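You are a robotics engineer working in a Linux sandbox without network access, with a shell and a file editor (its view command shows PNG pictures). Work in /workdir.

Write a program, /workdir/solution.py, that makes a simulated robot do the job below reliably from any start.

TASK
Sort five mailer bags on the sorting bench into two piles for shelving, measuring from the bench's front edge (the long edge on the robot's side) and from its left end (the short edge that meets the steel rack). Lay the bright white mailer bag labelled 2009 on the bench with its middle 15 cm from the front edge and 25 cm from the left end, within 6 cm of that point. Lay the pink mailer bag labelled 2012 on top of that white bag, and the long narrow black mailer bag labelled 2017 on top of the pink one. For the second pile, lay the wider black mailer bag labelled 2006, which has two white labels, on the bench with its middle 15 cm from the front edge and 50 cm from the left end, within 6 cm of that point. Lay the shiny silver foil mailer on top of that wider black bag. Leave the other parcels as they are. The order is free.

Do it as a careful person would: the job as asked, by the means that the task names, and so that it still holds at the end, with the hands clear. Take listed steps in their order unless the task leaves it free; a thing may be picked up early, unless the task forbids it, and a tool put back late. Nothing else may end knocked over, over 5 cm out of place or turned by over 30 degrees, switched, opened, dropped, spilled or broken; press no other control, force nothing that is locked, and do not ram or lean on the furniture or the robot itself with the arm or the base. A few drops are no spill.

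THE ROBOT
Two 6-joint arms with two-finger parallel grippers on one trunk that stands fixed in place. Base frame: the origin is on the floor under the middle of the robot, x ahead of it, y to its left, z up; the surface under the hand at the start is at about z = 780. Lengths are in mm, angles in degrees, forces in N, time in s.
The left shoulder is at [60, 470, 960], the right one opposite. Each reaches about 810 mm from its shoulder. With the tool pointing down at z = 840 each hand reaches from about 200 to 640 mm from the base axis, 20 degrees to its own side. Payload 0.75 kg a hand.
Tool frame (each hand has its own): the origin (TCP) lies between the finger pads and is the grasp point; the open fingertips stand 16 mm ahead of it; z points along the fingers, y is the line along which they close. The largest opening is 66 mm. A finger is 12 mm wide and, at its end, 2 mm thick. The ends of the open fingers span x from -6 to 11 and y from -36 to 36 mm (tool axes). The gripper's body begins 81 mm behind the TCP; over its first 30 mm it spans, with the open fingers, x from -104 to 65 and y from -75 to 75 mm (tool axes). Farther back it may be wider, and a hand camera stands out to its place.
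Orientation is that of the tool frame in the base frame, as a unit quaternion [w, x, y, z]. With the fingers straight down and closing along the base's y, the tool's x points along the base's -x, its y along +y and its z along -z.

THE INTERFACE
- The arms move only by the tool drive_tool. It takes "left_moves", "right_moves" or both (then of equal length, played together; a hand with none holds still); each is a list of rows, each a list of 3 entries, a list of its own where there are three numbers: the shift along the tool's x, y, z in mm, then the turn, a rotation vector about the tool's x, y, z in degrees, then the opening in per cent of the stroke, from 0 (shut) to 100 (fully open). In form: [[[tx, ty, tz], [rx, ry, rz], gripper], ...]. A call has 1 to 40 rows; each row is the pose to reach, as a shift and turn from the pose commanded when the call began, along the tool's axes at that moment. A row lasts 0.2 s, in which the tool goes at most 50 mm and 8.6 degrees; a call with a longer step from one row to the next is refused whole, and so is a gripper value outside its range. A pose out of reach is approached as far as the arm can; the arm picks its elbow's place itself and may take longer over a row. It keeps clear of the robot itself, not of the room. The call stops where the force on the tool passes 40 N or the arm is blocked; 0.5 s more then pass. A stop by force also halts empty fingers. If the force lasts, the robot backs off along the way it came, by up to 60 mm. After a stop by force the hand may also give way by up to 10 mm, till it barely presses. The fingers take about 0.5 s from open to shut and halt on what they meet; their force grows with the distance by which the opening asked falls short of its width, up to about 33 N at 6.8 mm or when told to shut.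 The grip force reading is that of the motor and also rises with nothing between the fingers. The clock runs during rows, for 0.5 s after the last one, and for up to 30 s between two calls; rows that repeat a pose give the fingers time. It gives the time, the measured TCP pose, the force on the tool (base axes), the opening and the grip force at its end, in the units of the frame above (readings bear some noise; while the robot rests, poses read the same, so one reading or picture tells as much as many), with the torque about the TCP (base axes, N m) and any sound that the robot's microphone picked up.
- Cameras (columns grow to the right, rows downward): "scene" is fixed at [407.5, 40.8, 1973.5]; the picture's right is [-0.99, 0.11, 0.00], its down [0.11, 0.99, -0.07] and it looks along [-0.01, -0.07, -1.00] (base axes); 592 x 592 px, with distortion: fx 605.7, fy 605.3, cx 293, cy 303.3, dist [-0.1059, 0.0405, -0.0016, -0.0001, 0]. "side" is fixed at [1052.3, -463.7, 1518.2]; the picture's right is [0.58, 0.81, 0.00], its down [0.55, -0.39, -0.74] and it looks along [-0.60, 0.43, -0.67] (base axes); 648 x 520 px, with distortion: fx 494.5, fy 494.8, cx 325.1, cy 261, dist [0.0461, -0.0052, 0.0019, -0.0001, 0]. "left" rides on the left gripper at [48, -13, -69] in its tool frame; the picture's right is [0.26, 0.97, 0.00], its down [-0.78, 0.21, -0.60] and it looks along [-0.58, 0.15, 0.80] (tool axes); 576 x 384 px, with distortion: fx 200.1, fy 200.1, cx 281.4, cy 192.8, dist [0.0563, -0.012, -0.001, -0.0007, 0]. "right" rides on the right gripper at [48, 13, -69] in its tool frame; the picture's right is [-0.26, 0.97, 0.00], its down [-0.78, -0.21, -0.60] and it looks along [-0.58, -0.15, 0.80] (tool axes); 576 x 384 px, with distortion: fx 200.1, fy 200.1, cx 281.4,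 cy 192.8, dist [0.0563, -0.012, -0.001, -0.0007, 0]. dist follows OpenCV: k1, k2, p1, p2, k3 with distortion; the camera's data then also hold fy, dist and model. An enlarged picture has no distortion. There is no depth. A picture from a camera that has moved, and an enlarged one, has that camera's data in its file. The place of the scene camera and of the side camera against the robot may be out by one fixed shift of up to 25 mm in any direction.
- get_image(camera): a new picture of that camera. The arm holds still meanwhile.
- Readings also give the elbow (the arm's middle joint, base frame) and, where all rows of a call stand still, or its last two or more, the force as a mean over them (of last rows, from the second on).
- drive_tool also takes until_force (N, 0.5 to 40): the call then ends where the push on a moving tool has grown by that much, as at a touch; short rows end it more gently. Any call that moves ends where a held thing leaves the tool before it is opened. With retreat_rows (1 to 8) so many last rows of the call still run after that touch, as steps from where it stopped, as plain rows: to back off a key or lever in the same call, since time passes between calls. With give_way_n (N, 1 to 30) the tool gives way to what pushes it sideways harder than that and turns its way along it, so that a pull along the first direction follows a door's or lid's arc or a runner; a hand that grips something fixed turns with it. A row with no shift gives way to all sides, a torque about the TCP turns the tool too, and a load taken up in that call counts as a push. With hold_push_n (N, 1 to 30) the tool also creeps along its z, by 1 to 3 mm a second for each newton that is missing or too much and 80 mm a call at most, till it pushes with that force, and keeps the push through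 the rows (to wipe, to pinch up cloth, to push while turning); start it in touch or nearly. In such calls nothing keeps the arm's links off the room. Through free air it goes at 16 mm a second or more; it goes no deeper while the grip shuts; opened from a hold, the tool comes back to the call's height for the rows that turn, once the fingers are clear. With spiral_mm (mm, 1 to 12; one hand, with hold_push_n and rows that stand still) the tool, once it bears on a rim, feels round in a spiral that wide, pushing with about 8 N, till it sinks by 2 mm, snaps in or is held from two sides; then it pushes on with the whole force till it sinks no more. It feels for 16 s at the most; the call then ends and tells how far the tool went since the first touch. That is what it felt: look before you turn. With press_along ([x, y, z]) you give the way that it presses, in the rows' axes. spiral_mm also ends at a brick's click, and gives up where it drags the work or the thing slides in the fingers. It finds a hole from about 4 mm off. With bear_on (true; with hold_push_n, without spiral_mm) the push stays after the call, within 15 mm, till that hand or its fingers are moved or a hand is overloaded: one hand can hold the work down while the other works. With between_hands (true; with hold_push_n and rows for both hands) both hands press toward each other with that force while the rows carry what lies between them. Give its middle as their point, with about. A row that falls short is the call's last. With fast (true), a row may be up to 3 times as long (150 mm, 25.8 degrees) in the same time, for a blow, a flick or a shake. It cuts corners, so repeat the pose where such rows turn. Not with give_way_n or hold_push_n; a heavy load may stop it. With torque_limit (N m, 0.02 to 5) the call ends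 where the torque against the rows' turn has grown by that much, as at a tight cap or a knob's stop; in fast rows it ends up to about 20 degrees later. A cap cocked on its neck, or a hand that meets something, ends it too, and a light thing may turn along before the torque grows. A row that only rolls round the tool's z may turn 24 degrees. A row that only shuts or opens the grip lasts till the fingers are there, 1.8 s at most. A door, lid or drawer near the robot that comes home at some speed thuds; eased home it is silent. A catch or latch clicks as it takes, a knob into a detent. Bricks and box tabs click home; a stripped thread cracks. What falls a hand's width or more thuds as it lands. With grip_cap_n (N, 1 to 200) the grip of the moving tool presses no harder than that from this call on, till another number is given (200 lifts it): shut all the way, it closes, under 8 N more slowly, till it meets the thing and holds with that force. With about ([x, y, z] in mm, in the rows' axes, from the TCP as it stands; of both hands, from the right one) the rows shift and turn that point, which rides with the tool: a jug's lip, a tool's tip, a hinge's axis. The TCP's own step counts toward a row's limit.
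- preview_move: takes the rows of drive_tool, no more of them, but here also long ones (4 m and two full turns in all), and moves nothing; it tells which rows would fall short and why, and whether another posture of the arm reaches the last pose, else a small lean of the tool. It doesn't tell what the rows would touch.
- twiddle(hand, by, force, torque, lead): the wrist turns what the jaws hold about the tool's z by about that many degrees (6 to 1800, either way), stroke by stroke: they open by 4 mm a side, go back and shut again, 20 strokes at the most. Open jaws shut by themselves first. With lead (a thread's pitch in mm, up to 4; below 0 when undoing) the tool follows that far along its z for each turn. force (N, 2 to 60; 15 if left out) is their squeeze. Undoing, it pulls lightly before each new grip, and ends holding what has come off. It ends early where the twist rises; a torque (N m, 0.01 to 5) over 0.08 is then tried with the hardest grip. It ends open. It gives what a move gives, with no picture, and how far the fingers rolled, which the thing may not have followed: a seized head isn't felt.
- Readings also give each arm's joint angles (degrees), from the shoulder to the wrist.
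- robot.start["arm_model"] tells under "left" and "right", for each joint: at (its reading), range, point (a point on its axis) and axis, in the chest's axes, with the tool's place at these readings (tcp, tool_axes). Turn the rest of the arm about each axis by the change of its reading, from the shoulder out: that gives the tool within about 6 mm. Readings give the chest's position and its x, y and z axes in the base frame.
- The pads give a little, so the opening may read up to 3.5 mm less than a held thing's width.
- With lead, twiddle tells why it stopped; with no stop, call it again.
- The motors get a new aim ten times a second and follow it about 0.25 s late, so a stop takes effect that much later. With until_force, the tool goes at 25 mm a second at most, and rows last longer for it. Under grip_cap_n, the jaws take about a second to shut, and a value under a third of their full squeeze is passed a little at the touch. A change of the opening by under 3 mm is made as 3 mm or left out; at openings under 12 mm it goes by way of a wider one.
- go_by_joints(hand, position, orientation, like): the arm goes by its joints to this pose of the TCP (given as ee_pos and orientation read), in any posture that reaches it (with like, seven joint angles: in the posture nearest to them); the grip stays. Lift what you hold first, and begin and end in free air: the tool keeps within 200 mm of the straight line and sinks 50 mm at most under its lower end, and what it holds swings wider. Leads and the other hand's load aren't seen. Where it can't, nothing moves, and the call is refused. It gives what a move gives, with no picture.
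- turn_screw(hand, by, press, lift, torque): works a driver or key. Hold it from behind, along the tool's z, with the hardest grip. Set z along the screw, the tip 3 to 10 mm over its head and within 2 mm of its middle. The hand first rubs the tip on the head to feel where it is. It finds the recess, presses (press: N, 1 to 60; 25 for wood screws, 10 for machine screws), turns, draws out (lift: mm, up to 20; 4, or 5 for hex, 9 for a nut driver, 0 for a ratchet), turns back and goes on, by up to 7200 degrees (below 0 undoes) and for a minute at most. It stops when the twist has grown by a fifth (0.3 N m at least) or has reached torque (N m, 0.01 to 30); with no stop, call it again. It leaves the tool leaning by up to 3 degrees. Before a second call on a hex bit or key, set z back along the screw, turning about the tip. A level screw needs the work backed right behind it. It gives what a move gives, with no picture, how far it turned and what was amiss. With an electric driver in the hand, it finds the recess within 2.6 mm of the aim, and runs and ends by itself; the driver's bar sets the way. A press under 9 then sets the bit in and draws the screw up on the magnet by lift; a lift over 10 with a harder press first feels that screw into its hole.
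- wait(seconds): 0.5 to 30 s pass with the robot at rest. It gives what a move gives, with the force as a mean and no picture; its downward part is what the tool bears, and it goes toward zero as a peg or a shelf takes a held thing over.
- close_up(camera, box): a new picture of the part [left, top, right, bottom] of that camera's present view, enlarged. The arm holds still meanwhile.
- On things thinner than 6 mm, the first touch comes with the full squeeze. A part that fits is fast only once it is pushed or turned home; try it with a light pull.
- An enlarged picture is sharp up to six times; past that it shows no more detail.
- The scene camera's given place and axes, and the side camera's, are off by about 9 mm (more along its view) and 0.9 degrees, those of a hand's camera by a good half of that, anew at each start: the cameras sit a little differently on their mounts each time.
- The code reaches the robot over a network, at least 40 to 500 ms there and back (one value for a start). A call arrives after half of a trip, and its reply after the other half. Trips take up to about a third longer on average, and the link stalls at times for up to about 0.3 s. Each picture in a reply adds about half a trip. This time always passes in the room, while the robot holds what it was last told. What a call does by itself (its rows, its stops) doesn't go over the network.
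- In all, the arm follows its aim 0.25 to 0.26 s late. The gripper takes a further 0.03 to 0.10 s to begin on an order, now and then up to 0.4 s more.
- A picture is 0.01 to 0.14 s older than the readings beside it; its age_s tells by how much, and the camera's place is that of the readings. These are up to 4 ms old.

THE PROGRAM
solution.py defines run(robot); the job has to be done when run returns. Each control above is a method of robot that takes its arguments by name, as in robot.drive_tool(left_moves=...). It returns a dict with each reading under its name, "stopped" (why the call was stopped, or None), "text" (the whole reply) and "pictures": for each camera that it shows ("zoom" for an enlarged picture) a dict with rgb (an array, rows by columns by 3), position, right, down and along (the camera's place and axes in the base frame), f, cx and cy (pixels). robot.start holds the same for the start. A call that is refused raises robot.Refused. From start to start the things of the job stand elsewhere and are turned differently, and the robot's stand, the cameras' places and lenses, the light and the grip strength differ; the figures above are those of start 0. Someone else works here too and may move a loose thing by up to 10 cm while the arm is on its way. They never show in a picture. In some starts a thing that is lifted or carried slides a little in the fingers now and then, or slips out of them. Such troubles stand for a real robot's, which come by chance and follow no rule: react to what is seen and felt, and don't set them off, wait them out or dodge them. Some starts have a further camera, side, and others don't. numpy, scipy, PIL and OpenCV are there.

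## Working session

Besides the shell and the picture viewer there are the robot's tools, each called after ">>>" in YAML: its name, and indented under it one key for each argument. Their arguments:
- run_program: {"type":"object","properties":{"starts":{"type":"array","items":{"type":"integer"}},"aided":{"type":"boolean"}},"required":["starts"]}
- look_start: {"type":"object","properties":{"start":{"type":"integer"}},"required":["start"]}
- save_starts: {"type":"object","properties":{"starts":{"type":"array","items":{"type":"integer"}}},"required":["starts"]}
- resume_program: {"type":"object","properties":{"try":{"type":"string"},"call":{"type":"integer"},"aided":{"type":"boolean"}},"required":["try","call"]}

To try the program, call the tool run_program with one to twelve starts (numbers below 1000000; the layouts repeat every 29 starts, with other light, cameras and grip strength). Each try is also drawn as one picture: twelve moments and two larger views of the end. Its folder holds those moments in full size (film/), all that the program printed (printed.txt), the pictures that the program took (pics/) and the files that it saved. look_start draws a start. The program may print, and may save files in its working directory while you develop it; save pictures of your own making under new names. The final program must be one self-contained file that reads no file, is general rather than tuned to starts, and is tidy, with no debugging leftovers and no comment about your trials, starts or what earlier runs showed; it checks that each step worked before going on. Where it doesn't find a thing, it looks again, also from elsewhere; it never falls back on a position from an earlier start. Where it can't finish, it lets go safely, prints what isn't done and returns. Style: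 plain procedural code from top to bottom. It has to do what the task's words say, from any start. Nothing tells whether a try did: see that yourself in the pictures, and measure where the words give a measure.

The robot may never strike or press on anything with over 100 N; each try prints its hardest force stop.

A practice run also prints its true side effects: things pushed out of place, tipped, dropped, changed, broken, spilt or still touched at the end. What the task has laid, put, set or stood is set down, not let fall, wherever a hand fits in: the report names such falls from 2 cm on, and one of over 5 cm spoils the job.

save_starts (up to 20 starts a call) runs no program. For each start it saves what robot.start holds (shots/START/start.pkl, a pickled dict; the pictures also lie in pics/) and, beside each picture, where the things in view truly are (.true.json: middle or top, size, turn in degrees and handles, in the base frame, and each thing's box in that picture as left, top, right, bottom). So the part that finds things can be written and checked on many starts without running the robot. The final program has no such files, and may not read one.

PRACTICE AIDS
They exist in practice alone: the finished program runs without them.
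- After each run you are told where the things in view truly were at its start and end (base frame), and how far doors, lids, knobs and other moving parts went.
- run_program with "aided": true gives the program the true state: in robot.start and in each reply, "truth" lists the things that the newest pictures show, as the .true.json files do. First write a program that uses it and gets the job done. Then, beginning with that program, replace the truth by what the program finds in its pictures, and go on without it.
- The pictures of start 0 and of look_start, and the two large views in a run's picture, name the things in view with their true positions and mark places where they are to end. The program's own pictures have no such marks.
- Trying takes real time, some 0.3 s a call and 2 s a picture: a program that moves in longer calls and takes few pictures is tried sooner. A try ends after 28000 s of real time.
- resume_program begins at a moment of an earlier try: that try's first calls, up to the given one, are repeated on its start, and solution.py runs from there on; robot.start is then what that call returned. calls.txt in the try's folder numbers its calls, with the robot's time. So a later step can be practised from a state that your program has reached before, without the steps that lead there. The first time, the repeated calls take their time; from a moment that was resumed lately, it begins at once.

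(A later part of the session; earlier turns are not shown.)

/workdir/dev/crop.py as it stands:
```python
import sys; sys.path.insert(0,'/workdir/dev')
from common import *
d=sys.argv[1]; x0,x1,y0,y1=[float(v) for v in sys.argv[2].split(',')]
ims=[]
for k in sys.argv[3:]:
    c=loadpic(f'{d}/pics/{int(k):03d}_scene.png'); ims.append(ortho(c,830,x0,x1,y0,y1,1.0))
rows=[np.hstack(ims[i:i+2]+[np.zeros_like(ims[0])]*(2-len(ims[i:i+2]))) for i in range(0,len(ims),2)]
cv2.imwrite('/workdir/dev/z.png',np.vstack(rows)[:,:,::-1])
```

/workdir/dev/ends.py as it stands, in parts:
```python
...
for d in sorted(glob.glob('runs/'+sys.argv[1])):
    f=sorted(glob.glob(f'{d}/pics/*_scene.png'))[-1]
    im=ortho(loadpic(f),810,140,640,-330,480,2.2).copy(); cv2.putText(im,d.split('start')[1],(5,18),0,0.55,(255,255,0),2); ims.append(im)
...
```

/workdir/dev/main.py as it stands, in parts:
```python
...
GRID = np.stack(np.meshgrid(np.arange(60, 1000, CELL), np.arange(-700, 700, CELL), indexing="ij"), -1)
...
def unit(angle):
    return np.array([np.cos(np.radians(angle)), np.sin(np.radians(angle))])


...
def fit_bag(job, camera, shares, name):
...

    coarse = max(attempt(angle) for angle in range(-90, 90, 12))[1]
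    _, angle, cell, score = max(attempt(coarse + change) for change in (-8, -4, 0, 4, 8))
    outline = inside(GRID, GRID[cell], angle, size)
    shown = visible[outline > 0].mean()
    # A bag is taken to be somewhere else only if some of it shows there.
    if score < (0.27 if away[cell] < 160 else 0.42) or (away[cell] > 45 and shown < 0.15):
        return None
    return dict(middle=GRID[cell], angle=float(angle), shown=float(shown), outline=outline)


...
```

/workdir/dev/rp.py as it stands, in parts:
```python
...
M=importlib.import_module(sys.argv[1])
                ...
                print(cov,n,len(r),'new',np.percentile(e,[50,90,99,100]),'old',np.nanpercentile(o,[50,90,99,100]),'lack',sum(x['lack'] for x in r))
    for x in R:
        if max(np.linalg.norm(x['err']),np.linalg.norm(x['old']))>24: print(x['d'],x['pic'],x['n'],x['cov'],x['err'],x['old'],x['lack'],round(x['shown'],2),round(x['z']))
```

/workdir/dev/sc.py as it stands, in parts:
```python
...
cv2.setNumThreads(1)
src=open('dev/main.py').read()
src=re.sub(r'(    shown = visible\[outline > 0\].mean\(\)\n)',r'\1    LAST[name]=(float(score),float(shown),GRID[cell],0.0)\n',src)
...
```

```bash
cd /workdir && cp dev/main_025.py solution.py; python3 dev/lg.py runs/026_start1012 30 135 s | cut -c1-135; python3 dev/mv.py 'runs/026_start101[28]' | cut -c1-160;  python3 dev/mv.py 'runs/026_start1021' | cut -c1-160; python3 dev/mv.py 'runs/026_start1002' | cut -c1-160; ls runs/026_start1012/pics/*scene.png | sed 's/.*\///;s/_scene.png//' | tr '\n' ' '
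```

```text
36 t68 wh 378,125 a6 l0 e-1,-17 z16 0.00/1.0|pi 621,53 a14 l0 e3,-15 z20 0.00/1.0|lo 618,-136 a2 l0 e2,-12 z25 0.00/1.0|wi 366,-316 a-9
40 t81 pi 621,53 a14 l0 e-2,-15 z19 0.00/0.2|
51 t101 wh 375,131 a6 l0 e-2,-11 z16 0.00/0.4|pi 384,166 a-2 l42 e1,-48 z35 0.00/1.0|lo 618,-136 a2 l0 e2,-12 z25 0.00/1.0|wi 366,-316 
54 t110 pi 390,174 a-2 l42 e6,-40 z33 0.00/0.0|
65 t132 wh 375,122 a2 l0 e-2,-9 z16 0.00/0.4|pi 372,146 a-14 l42 e-5,-51 z39 0.00/1.0|lo 618,-136 a2 l0 e2,-12 z25 0.00/1.0|wi 366,-316
69 t144 lo 621,-136 a2 l0 e0,-17 z20 0.00/0.0|
80 t164 wh 375,122 a2 l0 e-1,-9 z16 0.00/0.4|pi 372,146 a-14 l42 e-5,-51 z39 0.00/1.0|lo 378,-31 a2 l0 e7,-11 z17 0.00/1.0|wi 366,-316 
84 t175 lo 378,-31 a-2 l0 e4,-13 z18 0.00/0.1|
95 t194 wh 375,122 a2 l0 e-1,-9 z16 0.00/0.3|pi 369,166 a-14 l42 e-11,-46 z31 0.00/0.2|lo 368,125 a-22 l75 e2,-24 z67 0.00/1.0|wi 366,-
101 t206 lo 365,131 a-22 l75 e-4,-20 z61 0.00/0.1|
112 t228 wh 375,122 a2 l0 e-1,-9 z15 0.00/0.5|pi 378,172 a-14 l42 e-4,-44 z30 0.00/1.0|lo 579,146 a-94 l0 e3,-19 z16 0.00/1.0|wi 366,-3
116 t239 pi 378,179 a-14 l37 e-4,-36 z29 0.00/0.0|
127 t257 wh 375,83 a14 l0 e-3,-10 z16 0.00/0.5|pi 369,125 a-14 l42 e-2,-43 z34 0.00/1.0|lo 579,146 a-94 l0 e3,-19 z16 0.00/1.0|wi 366,-
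132 t268 pi 369,131 a-14 l42 e-2,-38 z31 0.00/0.0|
runs/026_start1012
  whiteL lv0>0 ln 0 rel   9 sp  18 press z 30 F 16  off 2,-16    mv  3 | dt8.5 op 6.2 z 26 F -2 bag -6,9,-6 | end -10,9 z16
  pink L lv0>42 ln33 rel -31 sp  -8 press z 24 F 15  off -11,-11  mv  5 | dt7.4 op 7.6 z 64 F -7 bag 12,7,-6 | end 5,89 z35
  pink L lv42>42 ln 0 rel  -1 sp   8 press z 57 F  9  off 0,-48    mv  1 | dt9.7 op 6.7 z 67 F -5 bag 5,32,-9 | end 2,66 z39
  long R lv0>0 ln21 rel   9 sp   0 press z 22 F 22  off 0,-14    mv  7 | dt6.9 op 5.6 z 23 F -1 bag -5,7,-3 | end -7,11 z17
  long L lv0>75 ln 6 rel   0 sp -16 press z 18 F 18  off 5,-14    mv  4 | dt7.7 op 7.0 z 99 F -6 bag -1,-0,-5 | end -6,3 z67
  long L lv75>0 ln15 rel   4 sp -68 press z 72 F  9  off -1,-26   mv  4 | dt7.8 op 4.8 z 26 F  1 bag -3,15,-8 | end 15,10 z16
  pink L lv42>42 ln 0 rel   1 sp  16 press z 48 F 10  off -3,-44   mv  0 | dt5.6 op 2.5 z 62 F -7 bag 1,37,-22 | end -4,46 z34
  pink L lv42>0 ln 0 rel  -4 sp  14 press z 49 F 11  off -1,-45   mv  1 | dt6.6 op 3.1 z 35 F  2 bag -3,33,-4 | end 1,43 z31
  wide R lv0>0 ln 0 rel  -3 sp   0 no pinch | end 29,-177 z15
  wide R lv0>0 ln 0 rel  -6 sp   0 press z 28 F 15  off -2,-17   mv  1 | dt7.3 op 0.3 z 30 F  1 bag 1,16,-11 | end -4,16 z15
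  foil R lv0>34 ln 6 rel   5 sp  92 press z 23 F 12  off -3,-20   mv  1 | dt9.1 op 2.5 z 60 F -2 bag -1,6,-10 | end 0,8 z50
runs/026_start1018
  whiteL lv0>0 ln 0 rel  -3 sp   7 no pinch | end 177,101 z15
  whiteL lv0>0 ln 0 rel   1 sp   7 press z 31 F 17  off -9,-2    mv  2 | dt7.6 op 2.6 z 32 F  2 bag 7,9,-14 | end 2,6 z15
  pink L lv0>42 ln30 rel -46 sp  -6 press z 26 F 15  off -9,2     mv  4 | dt7.6 op 2.2 z 66 F -5 bag 18,-1,-14 | end 17,-8 z53
  long R lv0>0 ln24 rel  11 sp   0 press z 24 F 18  off -3,7     mv  9 | dt7.3 op 0.0 z 35 F  5 bag -1,-16,-14 | end -1,-6 z17
  long L lv0>75 ln 3 rel  -7 sp   4 press z 21 F 21  off -5,6     mv  8 | dt6.4 op 0.0 z171 F -5 STOP 15/23 slip bag 38,-88,-136 | end 33,-93 z35
  long L lv9>75 ln 0 rel   2 sp  16 press z 23 F 17  off -11,11   mv  9 | dt7.4 op 8.1 z 98 F -6 bag 14,-3,-5 | end 4,14 z84
  wide R lv0>0 ln 0 rel   2 sp   5 press z 28 F 16  off 2,-0     mv  2 | dt7.0 op 0.7 z 30 F  3 bag -9,-2,-12 | end 6,-3 z15
  foil R lv0>34 ln 0 rel  -2 sp 116 press z 23 F 12  off -1,5     mv  1 | dt11.3 op 2.2 z 62 F -1 bag 3,-4,-11 | end 6,-4 z50
runs/026_start1021
  whiteL lv0>0 ln 0 rel  -3 sp  -6 press z 30 F 15  off 7,10     mv  2 | dt7.2 op 7.8 z 26 F -2 bag -2,-9,-7 | end -5,-0 z17
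  pink L lv0>42 ln33 rel  19 sp  76 press z 17 F 15  off -4,20    mv  3 | dt8.7 op 5.6 z 64 F -5 bag 7,-11,-8 | end -13,0 z56
  long R lv0>0 ln33 rel  27 sp   0 press z 26 F 18  off -11,6    mv  4 | dt7.5 op 1.2 z 33 F  4 bag 19,-6,-14 | end -6,-3 z18
  long L lv0>75 ln 0 rel   3 sp -16 press z 19 F 20  off -1,9     mv  5 | dt5.7 op 0.0 z174 F -8 STOP 12/23 slip bag -20,-29,-158 | end -29,-156 z16
  long L lv0>75 ln 0 rel   2 sp  -4 press z 18 F 21  off -1,5     mv  2 | dt7.4 op 1.2 z101 F -5 bag 4,-10,-24 | end -2,13 z71
  long L lv75>0 ln12 rel  11 sp -88 press z 69 F 10  off 6,2      mv  2 | dt9.7 op 0.8 z 34 F  5 bag -6,-2,-16 | end -22,-6 z16
  pink L lv36>42 ln 0 rel  -4 sp -28 press z 36 F  9  off 16,-9    mv  0 | dt7.4 op 1.6 z 69 F -2 bag -8,2,-15 | end -5,7 z53
  long L lv0>75 ln 0 rel   2 sp  84 press z 20 F 20  off -1,17    mv  4 | dt9.7 op 0.8 z103 F -2 bag 16,-3,-23 | end 14,-1 z79
  wide R lv0>0 ln 0 rel  -3 sp   8 press z 28 F 15  off 13,15    mv  1 | dt7.1 op 4.4 z 27 F -1 bag 4,-19,-8 | end 5,-18 z15
  foil R lv0>34 ln 6 rel   4 sp -68 press z 23 F 12  off 1,15     mv  4 | dt8.7 op 2.8 z 59 F -2 bag -2,-14,-7 | end 10,2 z53
runs/026_start1002
  whiteL lv0>0 ln 0 rel  -1 sp  10 press z 29 F 17  off 9,-13    mv  3 | dt8.0 op 7.2 z 26 F -4 bag -11,5,-6 | end 1,-3 z16
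  pink L lv0>42 ln24 rel -32 sp  -8 press z 23 F 17  off 5,-8     mv  5 | dt7.8 op 4.0 z 66 F -6 bag -2,10,-9 | end -2,9 z56
  long R lv0>0 ln12 rel   2 sp   0 press z 19 F 18  off 2,-14    mv  5 | dt6.7 op 3.6 z 30 F  2 bag -5,13,-9 | end -7,17 z17
  long L lv0>75 ln 0 rel  -4 sp  -8 press z 20 F 19  off 1,-11    mv  2 | dt7.7 op 1.4 z104 F -2 bag 8,7,-22 | end 8,11 z81
  wide R lv0>0 ln 0 rel  -2 sp   8 press z 27 F 16  off 5,-11    mv  2 | dt6.2 op 1.1 z 32 F  2 bag -6,12,-14 | end -4,16 z16
  foil R lv0>34 ln 0 rel   1 sp  96 press z 25 F 13  off 4,-14    mv  2 | dt8.8 op 2.2 z 60 F -2 bag -8,-2,-12 | end -7,2 z50
000 006 007 026 027 031 045 050 064 068 081 086 099 104 116 123 135 139 151 156 168 169 170 171 172 173 174 175 178 182 185 197 200 212 
```

```bash
cd /workdir && python3 dev/crop.py runs/026_start1012 230,530,-50,420 45 64 81 116 135 151; python3 dev/lg.py runs/026_start1012 37 50 d | cut -c1-110; python3 dev/lg.py runs/026_start1012 135 160 s | cut -c1-135 | head -5
```

```text
     37 t78.0 l rows26 g100 p600,66,866 F-22,19,1 op66.1 j-16,54,30 bag 618,68,800 
     38 t79.7 l rows5 g100 p611,58,806 F-19,15,14 op65.5 j-18,46,32 bag 622,69,798 
     39 t80.7 l rows2 g100 p612,57,804 F-13,11,15 op65.5 j-18,46,32 bag 623,68,798 
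     41 t88.1 l rows22 g0 p371,132,844 F3,-1,-7 op7.6 j-42,23,65 bag 383,139,837 
     42 t89.1 l rows1 g60 p371,132,843 F2,0,-6 op38.6 j-41,23,64 bag 384,136,836 
     43 t90.4 l rows3 g60 p366,135,868 F9,-11,-8 op38.9 j-37,27,59 bag 377,139,853 
     44 t91.4 l rows1 g100 p366,135,868 F9,-10,-8 op63.8 j-37,27,59 bag 376,133,849 
     45 t92.5 l rows2 g100 p361,138,885 F7,-8,-9 op63.8 j-34,30,56 bag 372,136,866 
     46 t94.3 l rows1 g45 p360,138,886 F4,-4,-9 op29.7 j-34,30,56 bag 383,213,815 
     47 t95.3 l rows1 g100 p361,138,887 F9,-11,-4 op65.5 j-34,30,56 bag 383,214,815 
     48 t96.6 l rows3 g100 p350,144,920 F1,1,-10 op65.5 j-30,35,52 bag 383,214,815 
     49 t100.0 l rows14 g100 p249,637,1016 F-7,-7,-7 op65.5 j0,81,0 bag 383,214,815 
143 t288 wh 360,230 a30 l0 e-3,-13 z16 0.00/0.7|pi 347,295 a-10 l32 e4,-29 z31 0.00/1.0|lo 579,146 a-94 l0 e3,-19 z16 0.00/1.0|wi 366,-
144 t288 wh 360,233 a30 l0 e-3,-10 z16 0.00/0.6|pi 347,293 a-10 l35 e4,-31 z31 0.00/1.0|lo 579,146 a-94 l0 e3,-19 z16 0.00/1.0|wi 366,-
145 t288 wh 360,233 a30 l0 e-3,-10 z16 0.00/0.6|pi 347,293 a-10 l36 e4,-31 z31 0.00/1.0|lo 579,146 a-94 l0 e3,-19 z16 0.00/1.0|wi 366,-
146 t288 wh 360,233 a30 l0 e-3,-10 z16 0.00/0.6|pi 347,293 a-10 l36 e4,-31 z31 0.00/1.0|lo 579,146 a-94 l0 e3,-19 z16 0.00/1.0|wi 366,-
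147 t288 wh 360,233 a30 l0 e-3,-10 z16 0.00/0.6|pi 347,293 a-10 l36 e4,-31 z31 0.00/1.0|lo 579,146 a-94 l0 e3,-19 z16 0.00/1.0|wi 366,-
```

View /workdir/dev/z.png

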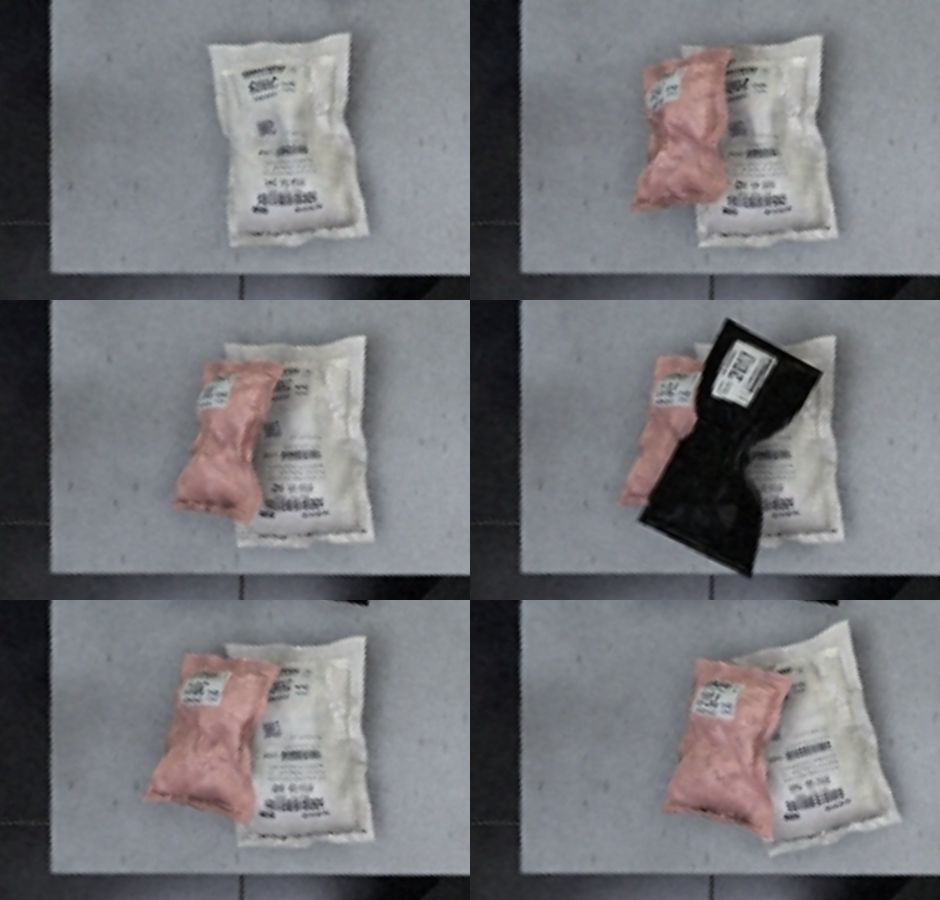

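```bash
cd /workdir && cat > dev/ru.py <<'E'
import sys,json,glob,numpy as np
rows=[]
for d in sorted(x for g in sys.argv[1].split(',') for x in glob.glob('runs/'+g)):
    E=[json.loads(l) for l in open(d+'/log.jsonl')]; plan=None; i=0
    while i<len(E):
        e=E[i]
        if e['ev']=='plan': plan=e['plan']
        if e['ev']=='drive' and e['g']==0 and e['rows']>5 and plan and e.get('bag') and not e['stop']:
            seq=[e]; j=i+1
            while j<len(E) and E[j]['ev']!='moved':
                if E[j]['ev']=='drive': seq.append(E[j])
                j+=1
            if len(seq)>=8:
                B=np.array([s['bag']['centre'] for s in seq[:8]],float)
                rows.append(dict(d=d[5:],name=plan['name'],lean=plan['lean'],level=plan['level'],op=e['op'],B=B,P=np.array([s['p'] for s in seq[:8]]),F=[s['F'][2] for s in seq[:8]],hand=plan['hand'],yaw=plan['yaw']+plan['spin']))
            i=j
        i+=1
print(len(rows))
for n in ('white','pink','long','wide','foil'):
    r=[x for x in rows if x['name']==n]
    up=np.array([x['B'][2:,2].max()-x['B'][1,2] for x in r]); mv=np.array([np.linalg.norm(x['B'][-1,:2]-x['B'][0,:2]) for x in r]); dz=np.array([x['B'][0,2]-x['B'][-1,2] for x in r])
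    print(n,len(r),'up',np.percentile(up,[50,90,100]).round(),'moved',np.percentile(mv,[50,90,100]).round(),'settle',np.percentile(dz,[50,90,100]).round())
for x in rows:
    B=x['B']
    if B[2:,2].max()-B[1,2]>4 or np.linalg.norm(B[-1,:2]-B[0,:2])>22 or B[0,2]-B[-1,2]>16:
        print(x['d'],x['name'],x['hand'][0],'ln',x['lean'],'lv',round(x['level']),'op',x['op'],'z',(B[:,2]-780).astype(int),'mv',np.linalg.norm(B[:,:2]-B[0,:2],axis=1).astype(int))
E
python3 dev/ru.py '021_*,024_*,026_*,023_start[459],023_start1[27]'
```

```text
237
white 37 up [ 0.  0. 19.] moved [ 9. 12. 19.] settle [3. 5. 6.]
pink 41 up [ 1.  7. 31.] moved [ 5. 22. 75.] settle [ 0.  3. 22.]
long 80 up [ 0.  1. 13.] moved [ 8. 16. 48.] settle [ 3.  5. 27.]
wide 40 up [-1.  0. 12.] moved [ 6. 12. 38.] settle [4. 5. 7.]
foil 39 up [ 1.  8. 29.] moved [ 7. 15. 33.] settle [ 1.  3. 12.]
021_start19 foil r ln 0 lv 34 op 4.8 z [53 52 66 68 50 50 50 50] mv [ 0  8 12 23 34 33 33 33]
021_start3 wide r ln 0 lv 0 op 1.0 z [18 17 18 18 29 16 16 16] mv [ 0  4  6 17 17 12 12 12]
021_start6 pink l ln 33 lv 42 op 3.9 z [56 55 62 56 55 55 55 55] mv [ 0  2 10 28 28 28 28 28]
021_start6 foil r ln 6 lv 34 op 6.2 z [51 51 62 52 52 51 51 51] mv [0 2 8 8 9 9 9 9]
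023_start12 wide r ln 0 lv 0 op 0.7 z [20 18 17 17 16 16 16 16] mv [ 0  6 21 37 37 37 37 37]
023_start4 foil r ln 0 lv 34 op 3.0 z [54 52 62 63 81 54 53 53] mv [ 0  4  3  4  5 13 13 13]
023_start5 long r ln 27 lv 0 op 5.1 z [21 20 25 22 20 19 19 19] mv [ 0  2  9 11 12 14 14 14]
023_start9 pink l ln 33 lv 42 op 1.5 z [57 57 57 56 56 56 56 56] mv [ 0 17 22 22 22 22 22 22]
024_start0 foil r ln 0 lv 34 op 3.5 z [52 53 57 60 51 50 50 50] mv [ 0  3  4  7 24 24 23 23]
024_start10 long r ln 24 lv 0 op 0.0 z [20 19 19 19 18 18 18 18] mv [ 0 13 24 32 46 48 48 48]
024_start4 long r ln 27 lv 0 op 1.1 z [21 20 19 20 19 18 18 18] mv [ 0 14 18 32 36 36 36 36]
026_start1002 white l ln 0 lv 0 op 7.2 z [20 18 26 23 37 17 16 16] mv [0 2 6 8 1 9 9 9]
026_start1008 pink l ln 30 lv 42 op 6.7 z [60 59 77 73 90 60 59 59] mv [ 0  4  7  8 11 11 11 11]
026_start1008 long r ln 33 lv 0 op 2.8 z [20 18 19 19 31 18 17 17] mv [ 0  6 12 14 17 13 12 12]
026_start1012 pink l ln 33 lv 42 op 7.6 z [57 56 73 69 86 35 35 35] mv [ 0  3  6  9 11 74 75 75]
026_start1012 pink l ln 0 lv 42 op 6.7 z [58 53 52 41 39 39 39 39] mv [ 0 12 18 33 35 35 35 35]
026_start1012 long l ln 6 lv 75 op 7.0 z [94 69 68 68 67 67 67 67] mv [0 1 2 1 1 1 1 1]
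026_start1013 foil r ln 3 lv 34 op 2.0 z [49 51 59 52 51 51 50 50] mv [ 0  1  5 19 20 20 20 20]
026_start1014 pink l ln 21 lv 42 op 1.4 z [56 54 64 66 82 57 57 57] mv [0 5 3 2 2 2 2 2]
026_start1020 foil r ln 0 lv 34 op 8.1 z [52 53 61 61 51 50 50 50] mv [ 0  1  5  4 14 14 14 14]
026_start1021 white l ln 0 lv 0 op 7.8 z [19 19 26 18 18 17 17 17] mv [ 0  1  7 13 13 13 13 13]
026_start1021 pink l ln 33 lv 42 op 5.6 z [56 55 63 57 56 56 56 56] mv [ 0  1  8 25 25 24 24 24]
026_start1021 long l ln 0 lv 75 op 1.2 z [77 74 72 71 71 71 71 71] mv [ 0 19 21 22 22 22 22 22]
026_start1021 long l ln 12 lv 0 op 0.8 z [19 19 20 20 17 16 16 16] mv [ 0 11 13 22 25 25 25 25]
026_start1021 foil r ln 6 lv 34 op 2.8 z [52 52 57 55 54 53 53 53] mv [ 0  1  5  5 15 16 16 16]
```

```bash
cd /workdir && cat dev/exp3.py; cat dev/rel2.py | head -40; ls -d runs/01[89]_* runs/020_* | head -40 | tr '\n' ' '
```

```text
# ======== grip over time / flutter release ========
def _tb(n): return np.array(_D['pos'][n],float)
def _cycle(job,hand,name,goal,angle,level,k,hold,extra,rng):
    R=job['robot']; _D['cur']=name
    for n in BAGS: job['bags'][n]['at']=_tb(n)[:2]
    b=job['bags'][name]; b['level']=0.; before=_tb(name); noise=rng.normal(0,7,2); b['at']=b['at']+noise
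    if hold: goal,angle,level=b['at']-10*unit(heading(hand,b['at'])),b['angle'],0.
    move=plan_move(job,hand,name,goal,angle,level)
    if not move: return 'N'
    axes,pinch,end_axes=move['axes'],move['pinch'],move['end_axes']
    if hold: end_axes=axes; move['place']=pinch; move['spin']=0.
    tips=BENCH_Z-FINGERTIP*axes[2,2]
    go(job,hand,reachable_pose(hand,at_height(pinch,tips+130),axes,100))
    z=tips+np.interp(reach(hand,pinch),(330,560),(6,1))-extra
    go(job,hand,(at_height(pinch,z),axes,100),step=25.)
    st=lambda: dict(t=job['reading']['time'],bag=_tb(name),p=job['reading'][hand+'_ee_pos'],F=job['reading'][hand+'_contact_force'],op=job['reading'][hand+'_opening'],g=job['reading'][hand+'_grip_force'])
    S=[st()]
    pressed=job['aim'][hand][0]; carry=tips+(level+56 if level else 60 if hold else 22)
    al=lambda xy,f: reachable_pose(hand,at_height(xy,carry+np.interp(reach(hand,xy),(360,690),(15,45))),f,0)
    lifted,arrived=al(pinch,axes),al(move['place'],end_axes)
    lowered=(at_height(move['place'],tips+level+6),end_axes,0)
    shut=[(pressed+0.3*(r%2)*UP,axes,0) for r in range(3)]
    down=glide(arrived,lowered,30.)+[lowered,(lowered[0]+9*UP,end_axes,0),(lowered[0]+18*UP,end_axes,0)]
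    if hold:
        tr=drive(job,hand,shut); S.append(st())
        tr=tr or drive(job,hand,glide(shut[-1],lifted)); S.append(st())
        for _ in range(3):
            if not tr: tr=drive(job,hand,[(lifted[0]+3*(r%2)*UP,axes,0) for r in (1,2)]); S.append(st())
        if not tr: tr=drive(job,hand,down)
    else:
        tr=drive(job,hand,shut+glide(shut[-1],lifted)+glide(lifted,arrived)+down)
        if not tr: b['angle']+=move['spin']
    T=[st()]
    p,ax,_=job['aim'][hand]; d=0.5*UP-0.5*ax[:,2]
    P=lambda r,o: reachable_pose(hand,p+r*d,ax,o)
    drive(job,hand,[(p,ax,60)]); T.append(st())
    go(job,hand,P(29,60),step=25.); T.append(st())
    drive(job,hand,[P(29,100)]); T.append(st())
    go(job,hand,P(49,100),step=25.); T.append(st())
    drive(job,hand,[P(49,45),P(49,100)]); T.append(st())
    go(job,hand,P(80,100),step=25.); T.append(st())
    ride=not tr and T[-1]['bag'][2]-T[1]['bag'][2]>10
    if ride: drive(job,hand,[P(80,45),P(80,100)]); T.append(st())
    b['level']=level
    _log(ev='rel',k=k,name=name,level=level,hold=hold,extra=extra,noise=noise,lean=move['lean'],rel=fold(move['yaw']-b['angle']),tr=tr,S=S,T=T,goal=goal,ride=bool(ride),hand=hand,before=before)
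    return 'R' if ride else '!' if tr else '.'
def run(robot):
    _track(robot.start); R=_Spy(robot)
    DIM={'white':83,'pink':103,'long':0,'wide':87,'foil':0}
    job=dict(robot=R,reading=robot.start,aim={},shift=np.zeros(3),order=list(BAGS),set_down=set(),tries=dict.fromkeys(BAGS,0),bags={})
    for h in SHOULDER: job['aim'][h]=(*measured(job,h),100)
    for h in SHOULDER: park(job,h)
    R.get_image(camera='scene')
    job['corner']=c0=_D['c0']; job['angle']=0.
    for n in BAGS:
        t=_D['tt'][n]; job['bags'][n]=dict(at=_tb(n)[:2],angle=fold(t['yaw']+DIM[n]),level=0.)
    rng=np.random.default_rng(int(abs(_tb('white')[0]*7+_tb('foil')[0]*13+robot.start['left_ee_pos'][0]*10)))
    out=''; cnt=[0]
    def do(hand,name,goal=None,angle=0.,level=0.,extra=0.):
        nonlocal out
        out+=_cycle(job,hand,name,goal,angle,level,cnt[0],goal is None,extra,rng); cnt[0]+=1
    ang=lambda n:job['bags'][n]['angle']
    T1,T2=c0+[150,-250],c0+[150,-500]
    go(job,'left',gate(job,'left',_tb('white')[:2],tool_axes(-10.),100))
    do('left','white',T1,90.,0.)
    x=rng.choice([0.,12.])
    for _ in range(3): do('left','pink',extra=x)
    do('left','pink',_tb('white')[:2],ang('white'),42.,x); park(job,'left'); out+=' '
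    go(job,'right',gate(job,'right',_tb('long')[:2],tool_axes(30.),100))
    do('right','long',c0+[175,-405],ang('long'),0.); park(job,'right')
    go(job,'left',gate(job,'left',T1,tool_axes(-40.),100))
    x=rng.choice([0.,12.])
    for _ in range(4): do('left','long',extra=x)
    do('left','long',_tb('pink')[:2],ang('pink'),75.,x)
    park(job,'left'); out+=' '
    go(job,'right',gate(job,'right',T2,tool_axes(30.),100))
    x=rng.choice([0.,12.])
    for _ in range(3): do('right','wide',extra=x)
    do('right','wide',T2,90.,0.,x)
    for _ in range(3): do('right','foil',extra=x)
    do('right','foil',_tb('wide')[:2],ang('wide'),34.,x)
    park(job,'right')
    print(out)
import sys,json,glob,numpy as np,collections
E=[]
for d in sorted(glob.glob(sys.argv[1])):
    for l in open(d+'/log.jsonl'):
        e=json.loads(l)
        if e['ev']=='rel': e['d']=d[9:]; E.append(e)
BASE={'long':'pink','pink':'white','foil':'wide'}
def double(e):
    b=BASE.get(e['name'])
    return bool(b and e['lv0'] and np.linalg.norm(np.array(e['after'][b][:2])-e['before'][b][:2])>70)
G=collections.defaultdict(list)
for e in E:
    if not e['tr'] and not double(e): G[(e['s'],e['level']>0)].append(e)
for k in sorted(G):
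    L=G[k]; A=lambda f:np.array([f(e) for e in L]); ok=~A(lambda e:e['ride'])
    drag=A(lambda e:np.array(e['e']['bag'][:2])-e['a']['bag'][:2])[ok]; dn=np.linalg.norm(drag,axis=1)
    fall=A(lambda e:max(e[x]['bag'][2] for x in('a','c','m','m2'))-e['e']['bag'][2])[ok]
    print(f"{str(k):18s} n{len(L):3d} ride {(~ok).sum():2d} | F {np.median(A(lambda e:e['a']['F'][2])):4.1f} tcp-bag {np.median(A(lambda e:e['a']['p'][2]-e['a']['bag'][2])):4.1f} up {np.median(A(lambda e:e['m']['p'][2]-e['c']['p'][2])):4.1f} | drag med {np.median(dn):4.1f} p90 {np.percentile(dn,90):4.1f} max {dn.max():4.1f} | fall med {np.median(fall):4.1f} p90 {np.percentile(fall,90):4.1f} max {fall.max():4.1f}")
for e in E:
    if e['ride']: print('RIDE',e['d'],e['k'],e['name'],e['s'],f"lv{e['lv0']:.0f}>{e['level']:.0f}",'dbl' if double(e) else '',' '.join(f"{x}:z{e[x]['p'][2]-780:.0f}/b{e[x]['bag'][2]-780:.0f}/op{e[x]['op']:.0f}/F{e[x]['F'][2]:.0f}" for x in('a','c','m','m2','e')))
G=collections.defaultdict(list)
for e in E:
    if e['lv0']>25: G[(e['name'],tuple(e['rep']))].append('D' if double(e) else '!' if e['tr'] or np.linalg.norm(np.array(e['after'][e['name']][:2])-e['goal'])>70 else '.')
for k in sorted(G): print(k,''.join(sorted(G[k])))
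G=collections.defaultdict(list)
for e in E:
    if e['lv0']<=25: G[(e['name'],e['level']>0)].append('!' if e['tr'] else '.')
for k in sorted(G): print(k,''.join(G[k]))
runs/018_start0 runs/018_start1 runs/018_start14 runs/018_start19 runs/018_start2 runs/018_start21 runs/018_start24 runs/018_start3 runs/018_start4 runs/018_start5 runs/018_start6 runs/018_start8 runs/019_start0 runs/019_start1 runs/019_start14 runs/019_start19 runs/019_start2 runs/019_start21 runs/019_start24 runs/019_start3 runs/019_start4 runs/019_start5 runs/019_start6 runs/019_start8 runs/020_start0 runs/020_start14 runs/020_start19 runs/020_start20 runs/020_start21 runs/020_start24 runs/020_start26 runs/020_start3 runs/020_start4 runs/020_start5 runs/020_start6 runs/020_start8 
```

```bash
cd /workdir && grep -n "s==\|s in\|STRAT\|strat" dev/exp2.py dev/exp1.py | cut -c1-220 | head -30; python3 dev/rel2.py 'runs/019_*' | grep -v RIDE | head -24 | cut -c1-200
```

```text
dev/exp2.py:3:STRATS={
dev/exp2.py:12:    S=STRATS[sn]; R=job['robot']; _D['cur']=name
dev/exp2.py:61:    out=''; names=list(STRATS); cnt=[0]
dev/exp1.py:4:STRATS={
dev/exp1.py:13:    S=STRATS[sn]; R=job['robot']; _D['cur']=name
dev/exp1.py:66:    T=job['corner']+[150,-500]; out=[]; names=list(STRATS); k=0
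('h60', False)     n 36 ride  1 | F  6.7 tcp-bag  9.7 up 10.4 | drag med  8.9 p90 17.7 max 25.3 | fall med  6.0 p90 16.6 max 26.0
('h60', True)      n 23 ride  1 | F  5.8 tcp-bag 11.3 up  9.8 | drag med  6.6 p90 21.5 max 55.0 | fall med  8.5 p90 26.8 max 67.0
('h60w', False)    n 33 ride  0 | F  7.2 tcp-bag  6.5 up 13.6 | drag med  7.3 p90 20.1 max 44.7 | fall med  8.0 p90 15.4 max 19.0
('h60w', True)     n 24 ride  1 | F  5.2 tcp-bag 11.9 up  9.9 | drag med  7.1 p90 13.3 max 30.0 | fall med 11.0 p90 19.8 max 31.0
('h75', False)     n 28 ride  1 | F  6.0 tcp-bag  9.2 up 15.9 | drag med  8.2 p90 17.6 max 25.1 | fall med  6.0 p90 14.0 max 17.0
('h75', True)      n 41 ride  1 | F  6.1 tcp-bag 10.3 up 12.0 | drag med  8.9 p90 17.5 max 30.1 | fall med  8.0 p90 16.4 max 53.0
('r60w', False)    n 23 ride  0 | F -2.4 tcp-bag  9.4 up  8.5 | drag med  6.4 p90 30.5 max 35.1 | fall med  3.0 p90  8.0 max  9.0
('r60w', True)     n 32 ride  2 | F -6.0 tcp-bag  9.9 up  9.0 | drag med  5.7 p90 14.4 max 42.0 | fall med  4.5 p90 10.0 max 54.0
('foil', (8.0, 100)) .............D
('foil', (10.0, 65)) .....
('foil', (10.0, 100)) ............DDD
('foil', (12.0, 65)) !.....D
('foil', (12.0, 100)) .........D
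('long', (8.0, 100)) !!.....
('long', (10.0, 65)) !!!!....DD
('long', (10.0, 100)) ....DDD
('long', (12.0, 65)) !.......
('long', (12.0, 100)) !....DD
('pink', (8.0, 100)) !.
('pink', (10.0, 65)) !.....
('pink', (10.0, 100)) ....
('pink', (12.0, 65)) !...
('pink', (12.0, 100)) !..
('foil', False) !.
```

```bash
cd /workdir && python3 - <<'E'
s=open('dev/main.py').read()
def rep(a,b):
    global s
    assert s.count(a)==1,a
    s=s.replace(a,b)
rep('''    return dict(middle=GRID[cell], angle=float(angle), shown=float(shown), outline=outline)
''','''
    # A crumpled bag does not fill its outline, so in full view its middle is halfway between its sides.
    middle, own = GRID[cell], GRID[(support > 0.5) & (outline > -9)]
    if shown > 0.9 and len(own) > 300:
        sides = np.array([unit(angle), unit(angle + 90)])
        middle = np.percentile(own @ sides.T, (4, 96), axis=0).mean(0) @ sides
    return dict(middle=middle, angle=float(angle), shown=float(shown), outline=outline)
''')
open('dev/main.py','w').write(s)
s=open('dev/rp.py').read()
s=s.replace("    for x in R:\n        if max(","""    # errors less the run's error for the same bag's flat neighbours (median over the run)
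    for k in ('err','old'):
        med={d:np.nanmedian([x[k] for x in R if x['d']==d],0) for d in set(x['d'] for x in R)}
        print(k,{n:np.nanpercentile([np.linalg.norm(x[k]-med[x['d']]) for x in R if x['n']==n and not x['cov']],[50,90,100]).round().astype(int).tolist() for n in M.BAGS})
    for x in R:\n        if max(""").replace('>24:','>30:')
open('dev/rp.py','w').write(s)
E
python3 dev/rp.py main '021_*,026_*' all | awk '!/1012 1[6-9]|1012 2/' | cut -c1-150
python3 - <<'E'
import json,glob,numpy as np
E=[e for d in sorted(glob.glob('/workdir/runs/020_*')) for e in map(json.loads,open(d+'/log.jsonl')) if e['ev']=='rel' and e['hold']]
for n in ('long','pink'):
    L=sorted(([s['op'] for s in e['S'][1:]]+(['!'] if e['tr'] else []) for e in E if e['name']==n and e['extra']>0),key=lambda v:v[0])
    print(n,' | '.join(' '.join(str(x) for x in v) for v in L))
E
```

```text
True white 145 new [10.2 14.3 22.2 23.3] old [10.2 14.3 22.2 23.3] lack 0
True pink 78 new [10.1 19.9 31.7 47.4] old [10.1 19.9 46.4 47.4] lack 0
True wide 25 new [10.4 14.  21.2 22.8] old [10.4 14.  21.2 22.8] lack 0
False white 51 new [10.4 15.  19.6 20.1] old [10.4 16.4 20.4 21.9] lack 0
False pink 118 new [11.1 23.3 26.9 27.2] old [11.4 31.2 51.1 51.7] lack 0
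False long 196 new [10.7 19.  29.4 29.4] old [10.3 19.2 28.2 28.2] lack 0
False wide 171 new [10.6 17.5 22.4 22.4] old [11.  18.1 21.5 21.5] lack 0
False foil 196 new [12.7 20.1 21.5 21.9] old [11.4 20.  20.  20. ] lack 0
err {'white': [5, 7, 9], 'pink': [5, 7, 9], 'long': [5, 8, 15], 'wide': [3, 6, 10], 'foil': [5, 9, 13]}
old {'white': [5, 8, 11], 'pink': [5, 13, 33], 'long': [5, 9, 14], 'wide': [3, 7, 9], 'foil': [4, 8, 14]}
021_start8 101 pink True [ 11.3 -22.9] [  2.7 -46. ] False 0.45 32
021_start8 117 pink True [  1.9 -26.9] [  7.7 -44.3] False 0.18 28
021_start8 132 pink True [  1.9 -26.9] [  7.7 -44.3] False 0.18 28
021_start8 147 pink True [  1.9 -26.9] [  7.7 -44.3] False 0.18 28
026_start1012 064 pink False [  1.6 -27.2] [  0.9 -48.3] False 1.0 35
026_start1012 081 pink False [ -0.2 -26.6] [ -4.6 -51.5] False 1.0 39
026_start1012 099 pink False [ -0.1 -26.9] [ -4.6 -51.5] False 1.0 39
026_start1012 116 pink True [-10.5 -46.3] [-10.5 -46.3] False 0.25 31
026_start1012 135 pink False [  0.3 -21.9] [ -3.9 -43.5] False 1.0 30
026_start1012 151 pink False [  0.4 -25.1] [ -1.5 -42.7] False 1.0 34
long 5.1 3.9 3.9 3.9 2.1 | 6.4 5.3 5.1 4.8 4.6 | 7.0 6.5 6.8 6.8 6.8 | 7.1 7.1 5.9 1.9 1.9 | 7.6 6.9 6.5 6.5 3.8 | 7.6 8.1 8.1 8.1 8.4 | 7.6 7.3 7.3 7.3 7.3 | 7.6 7.4 6.7 6.4 6.9 | 7.6 7.6 7.1 7.1 7.4 | 8.0 7.3 7.6 7.3 6.9 | 8.1 6.6 6.8 6.6 6.6 | 8.1 6.8 3.5 4.3 4.3 | 8.2 7.1 6.7 6.1 6.3 | 8.4 6.3 5.7 5.5 2.9 | 8.4 6.9 7.1 7.1 6.7 | 8.8 7.7 7.7 7.7 7.7 | 8.8 9.0 6.9 6.9 6.9 | 9.7 8.8 8.8 8.8 8.8 | 11.8 10.5 10.1 1.9 1.3 | 13.6 12.8 12.1 4.4 2.9
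pink 0.0 0.0 ! | 0.8 0.8 1.1 0.0 0.0 | 1.7 1.3 1.3 0.6 1.1 | 2.3 2.1 0.0 ! | 6.2 3.0 ! | 6.4 4.6 ! | 7.2 6.5 5.9 1.7 2.1 | 7.3 5.1 5.1 1.6 1.9 | 7.3 6.9 ! | 7.6 6.7 6.1 6.1 6.3 | 7.6 6.9 6.7 6.9 6.7 | 7.7 7.3 7.0 6.6 6.2 | 7.9 7.3 6.8 6.6 5.9 | 8.1 6.6 5.5 3.5 3.3 | 8.2 7.2 7.0 5.9 5.3
```

```bash
cd /workdir && for r in '017_*' '021_*' '02[34]_*' '026_*'; do echo "$r: $(python3 dev/mv.py "runs/$r" long 2>/dev/null | grep 'lv0>75' | awk '{s=($0~/slip/)?"!":""; match($0,/op *[0-9.]+/); o=substr($0,RSTART+2,RLENGTH-2); gsub(/ /,"",o); if(RSTART) printf "%s%s ",o,s}')"; done; python3 dev/mv.py 'runs/02[1346]_*' | grep slip | grep -v 'lv[1-9]' | cut -c1-135 | head -30; cat dev/tp.py | head -50
```

```text
017_*: 1.1 4.0 8.4 9.7 4.6 1.3 0.0! 1.3 4.6 2.3 10.1 1.3 
021_*: 0.0! 2.2 9.6 2.1 1.1 8.4 5.8 8.4 5.7 7.3 0.0 9.8 1.3 
02[34]_*: 1.6 0.0 6.7 10.4 1.4 8.9 6.3 2.3 1.9 1.4 0.0 6.8 9.1 7.0 1.4 2.4 9.3 5.9 
026_*: 1.4 7.6 7.0 0.0! 7.1 2.0 1.7 3.3 0.0! 7.9 2.1 0.0! 1.2 0.8 
  long L lv0>75 ln 0 rel  -3 sp   8 press z 20 F 18  off 10,-3    mv  1 | dt5.4 op 0.0 z155 F -6 STOP 10/21 slip bag 9,3,-137 | end -8,
  foil R lv0>34 ln 3 rel  -0 sp  88 press z 19 F 15  off -16,-14  mv  3 | dt7.9 op 0.4 z115 F  0 STOP 17/29 slip bag 22,-32,-93 | end 1
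  pink L lv0>42 ln33 rel -38 sp  80 press z 21 F 16  off -0,0     mv  5 | dt9.2 op 0.0 z 77 F  0 STOP 26/29 slip bag -20,0,-21 | end -3
  long R lv0>0 ln 0 rel  -5 sp -22 press z 21 F 22  off 11,-10   mv  2 | dt6.3 op 0.0 z143 F -1 STOP 14/30 slip bag -26,-97,-113 | end 
  whiteL lv0>0 ln 0 rel  -1 sp  10 press z 29 F 17  off 12,-8    mv  3 | dt6.2 op 0.0 z126 F  0 STOP 11/25 slip bag 62,34,-109 | end 24
  whiteL lv0>0 ln45 rel  68 sp  90 press z 20 F 19  off 151,-163 mv  0 | dt8.8 op 0.0 z104 F -2 STOP 8/31 slip bag -136,155,-76 | end 4
  whiteL lv0>0 ln45 rel  71 sp -90 press z 20 F 14  off 161,-118 mv  0 | dt8.8 op 0.0 z103 F -1 STOP 8/31 slip bag -146,113,-87 | end 5
  whiteL lv0>0 ln45 rel  73 sp -90 press z 21 F 13  off 156,-79  mv  0 | dt8.8 op 0.0 z104 F -2 STOP 8/31 slip bag -142,74,-89 | end 65
  pink L lv0>42 ln33 rel -30 sp  -8 press z 19 F 15  off -17,64   mv 65 | dt3.8 op 0.0 z123 F -2 STOP 9/22 slip bag 23,-41,-109 | end 2
  long R lv0>0 ln33 rel  17 sp   0 press z 19 F 16  off -1,-1    mv  3 | dt6.0 op 0.0 z 46 F  2 STOP 13/21 slip bag 11,3,-27 | end 83,-
  wide R lv0>0 ln 0 rel  -1 sp   8 press z 28 F 16  off -0,10    mv  3 | dt6.4 op 0.0 z 58 F -0 STOP 11/18 slip bag -4,-104,-42 | end -
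  long L lv0>75 ln 3 rel  -3 sp -16 press z 20 F 18  off -0,14    mv  5 | dt6.9 op 0.0 z164 F -4 STOP 16/23 slip bag 68,6,-95 | end 68,
  wide R lv0>0 ln 0 rel  -4 sp   8 press z 29 F 14  off -2,2     mv  1 | dt5.4 op 0.0 z 57 F  2 STOP 11/18 slip bag 2,-50,-40 | end 4,-
  wide R lv0>0 ln 0 rel   1 sp  -8 press z 28 F 15  off 3,1      mv  2 | dt6.1 op 0.0 z 39 F -1 STOP 13/17 slip bag 2,1,-21 | end 37,10
  long L lv0>75 ln 3 rel  -7 sp   4 press z 21 F 21  off -5,6     mv  8 | dt6.4 op 0.0 z171 F -5 STOP 15/23 slip bag 38,-88,-136 | end 
  long L lv0>75 ln 0 rel   3 sp -16 press z 19 F 20  off -1,9     mv  5 | dt5.7 op 0.0 z174 F -8 STOP 12/23 slip bag -20,-29,-158 | end
import sys,time; sys.path.insert(0,'/workdir/dev')
from common import load,np
import main as M
DIM={'white':83,'pink':103,'long':0,'wide':87,'foil':0}
for i in map(int,sys.argv[1:]):
    s,T,c0=load(i%1000)
    job=dict(reading=s,bags={n:dict(at=np.array(T[n]['centre'][:2]),angle=M.fold(T[n]['yaw']+DIM[n]),level=0.) for n in M.BAGS},order=list(M.BAGS),corner=c0,angle=0.,set_down=set(),tries=dict.fromkeys(M.BAGS,0))
    d,a=M.on_bench(job,M.GRID); job['clutter']=(a>810)&(d>270)|(d>520)
    o=f'{i} '; t0=time.time()
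    if i>=1000:
        r=np.random.default_rng(i); n=list(M.BAGS)[r.integers(5)]; v=100*M.unit(r.uniform(-100,100)); job['bags'][n]['at']+=v; o+=f'[{n} {v.round()}] '
    while name:=M.next_bag(job):
        job['tries'][name]+=1
        p=M.next_move(job,name)
        if p is None: o+=f'{name} NOPLAN'; break
        name=p['name']; hand=p['hand']; goal=p['goal']; b=job['bags'][name]
        o+=f"{name[:2]}{hand[0].upper()} l{p['lean']} r{M.fold(p['yaw']-b['angle']):.0f} s{p['spin']:.0f} o{np.linalg.norm(p['pinch']-b['at']):.0f}"+(f" {goal.round()}" if name in('long','pink','foil') and p['level']==0 else '')+'|'
        job['bags'][name]=dict(at=goal,angle=b['angle']+p['spin'],level=p['level']); job['set_down'].add(name)
        job['order']=[x for x in job['order'] if x!=name]+[name]
    print(o,f'{time.time()-t0:.1f}',flush=True)
```

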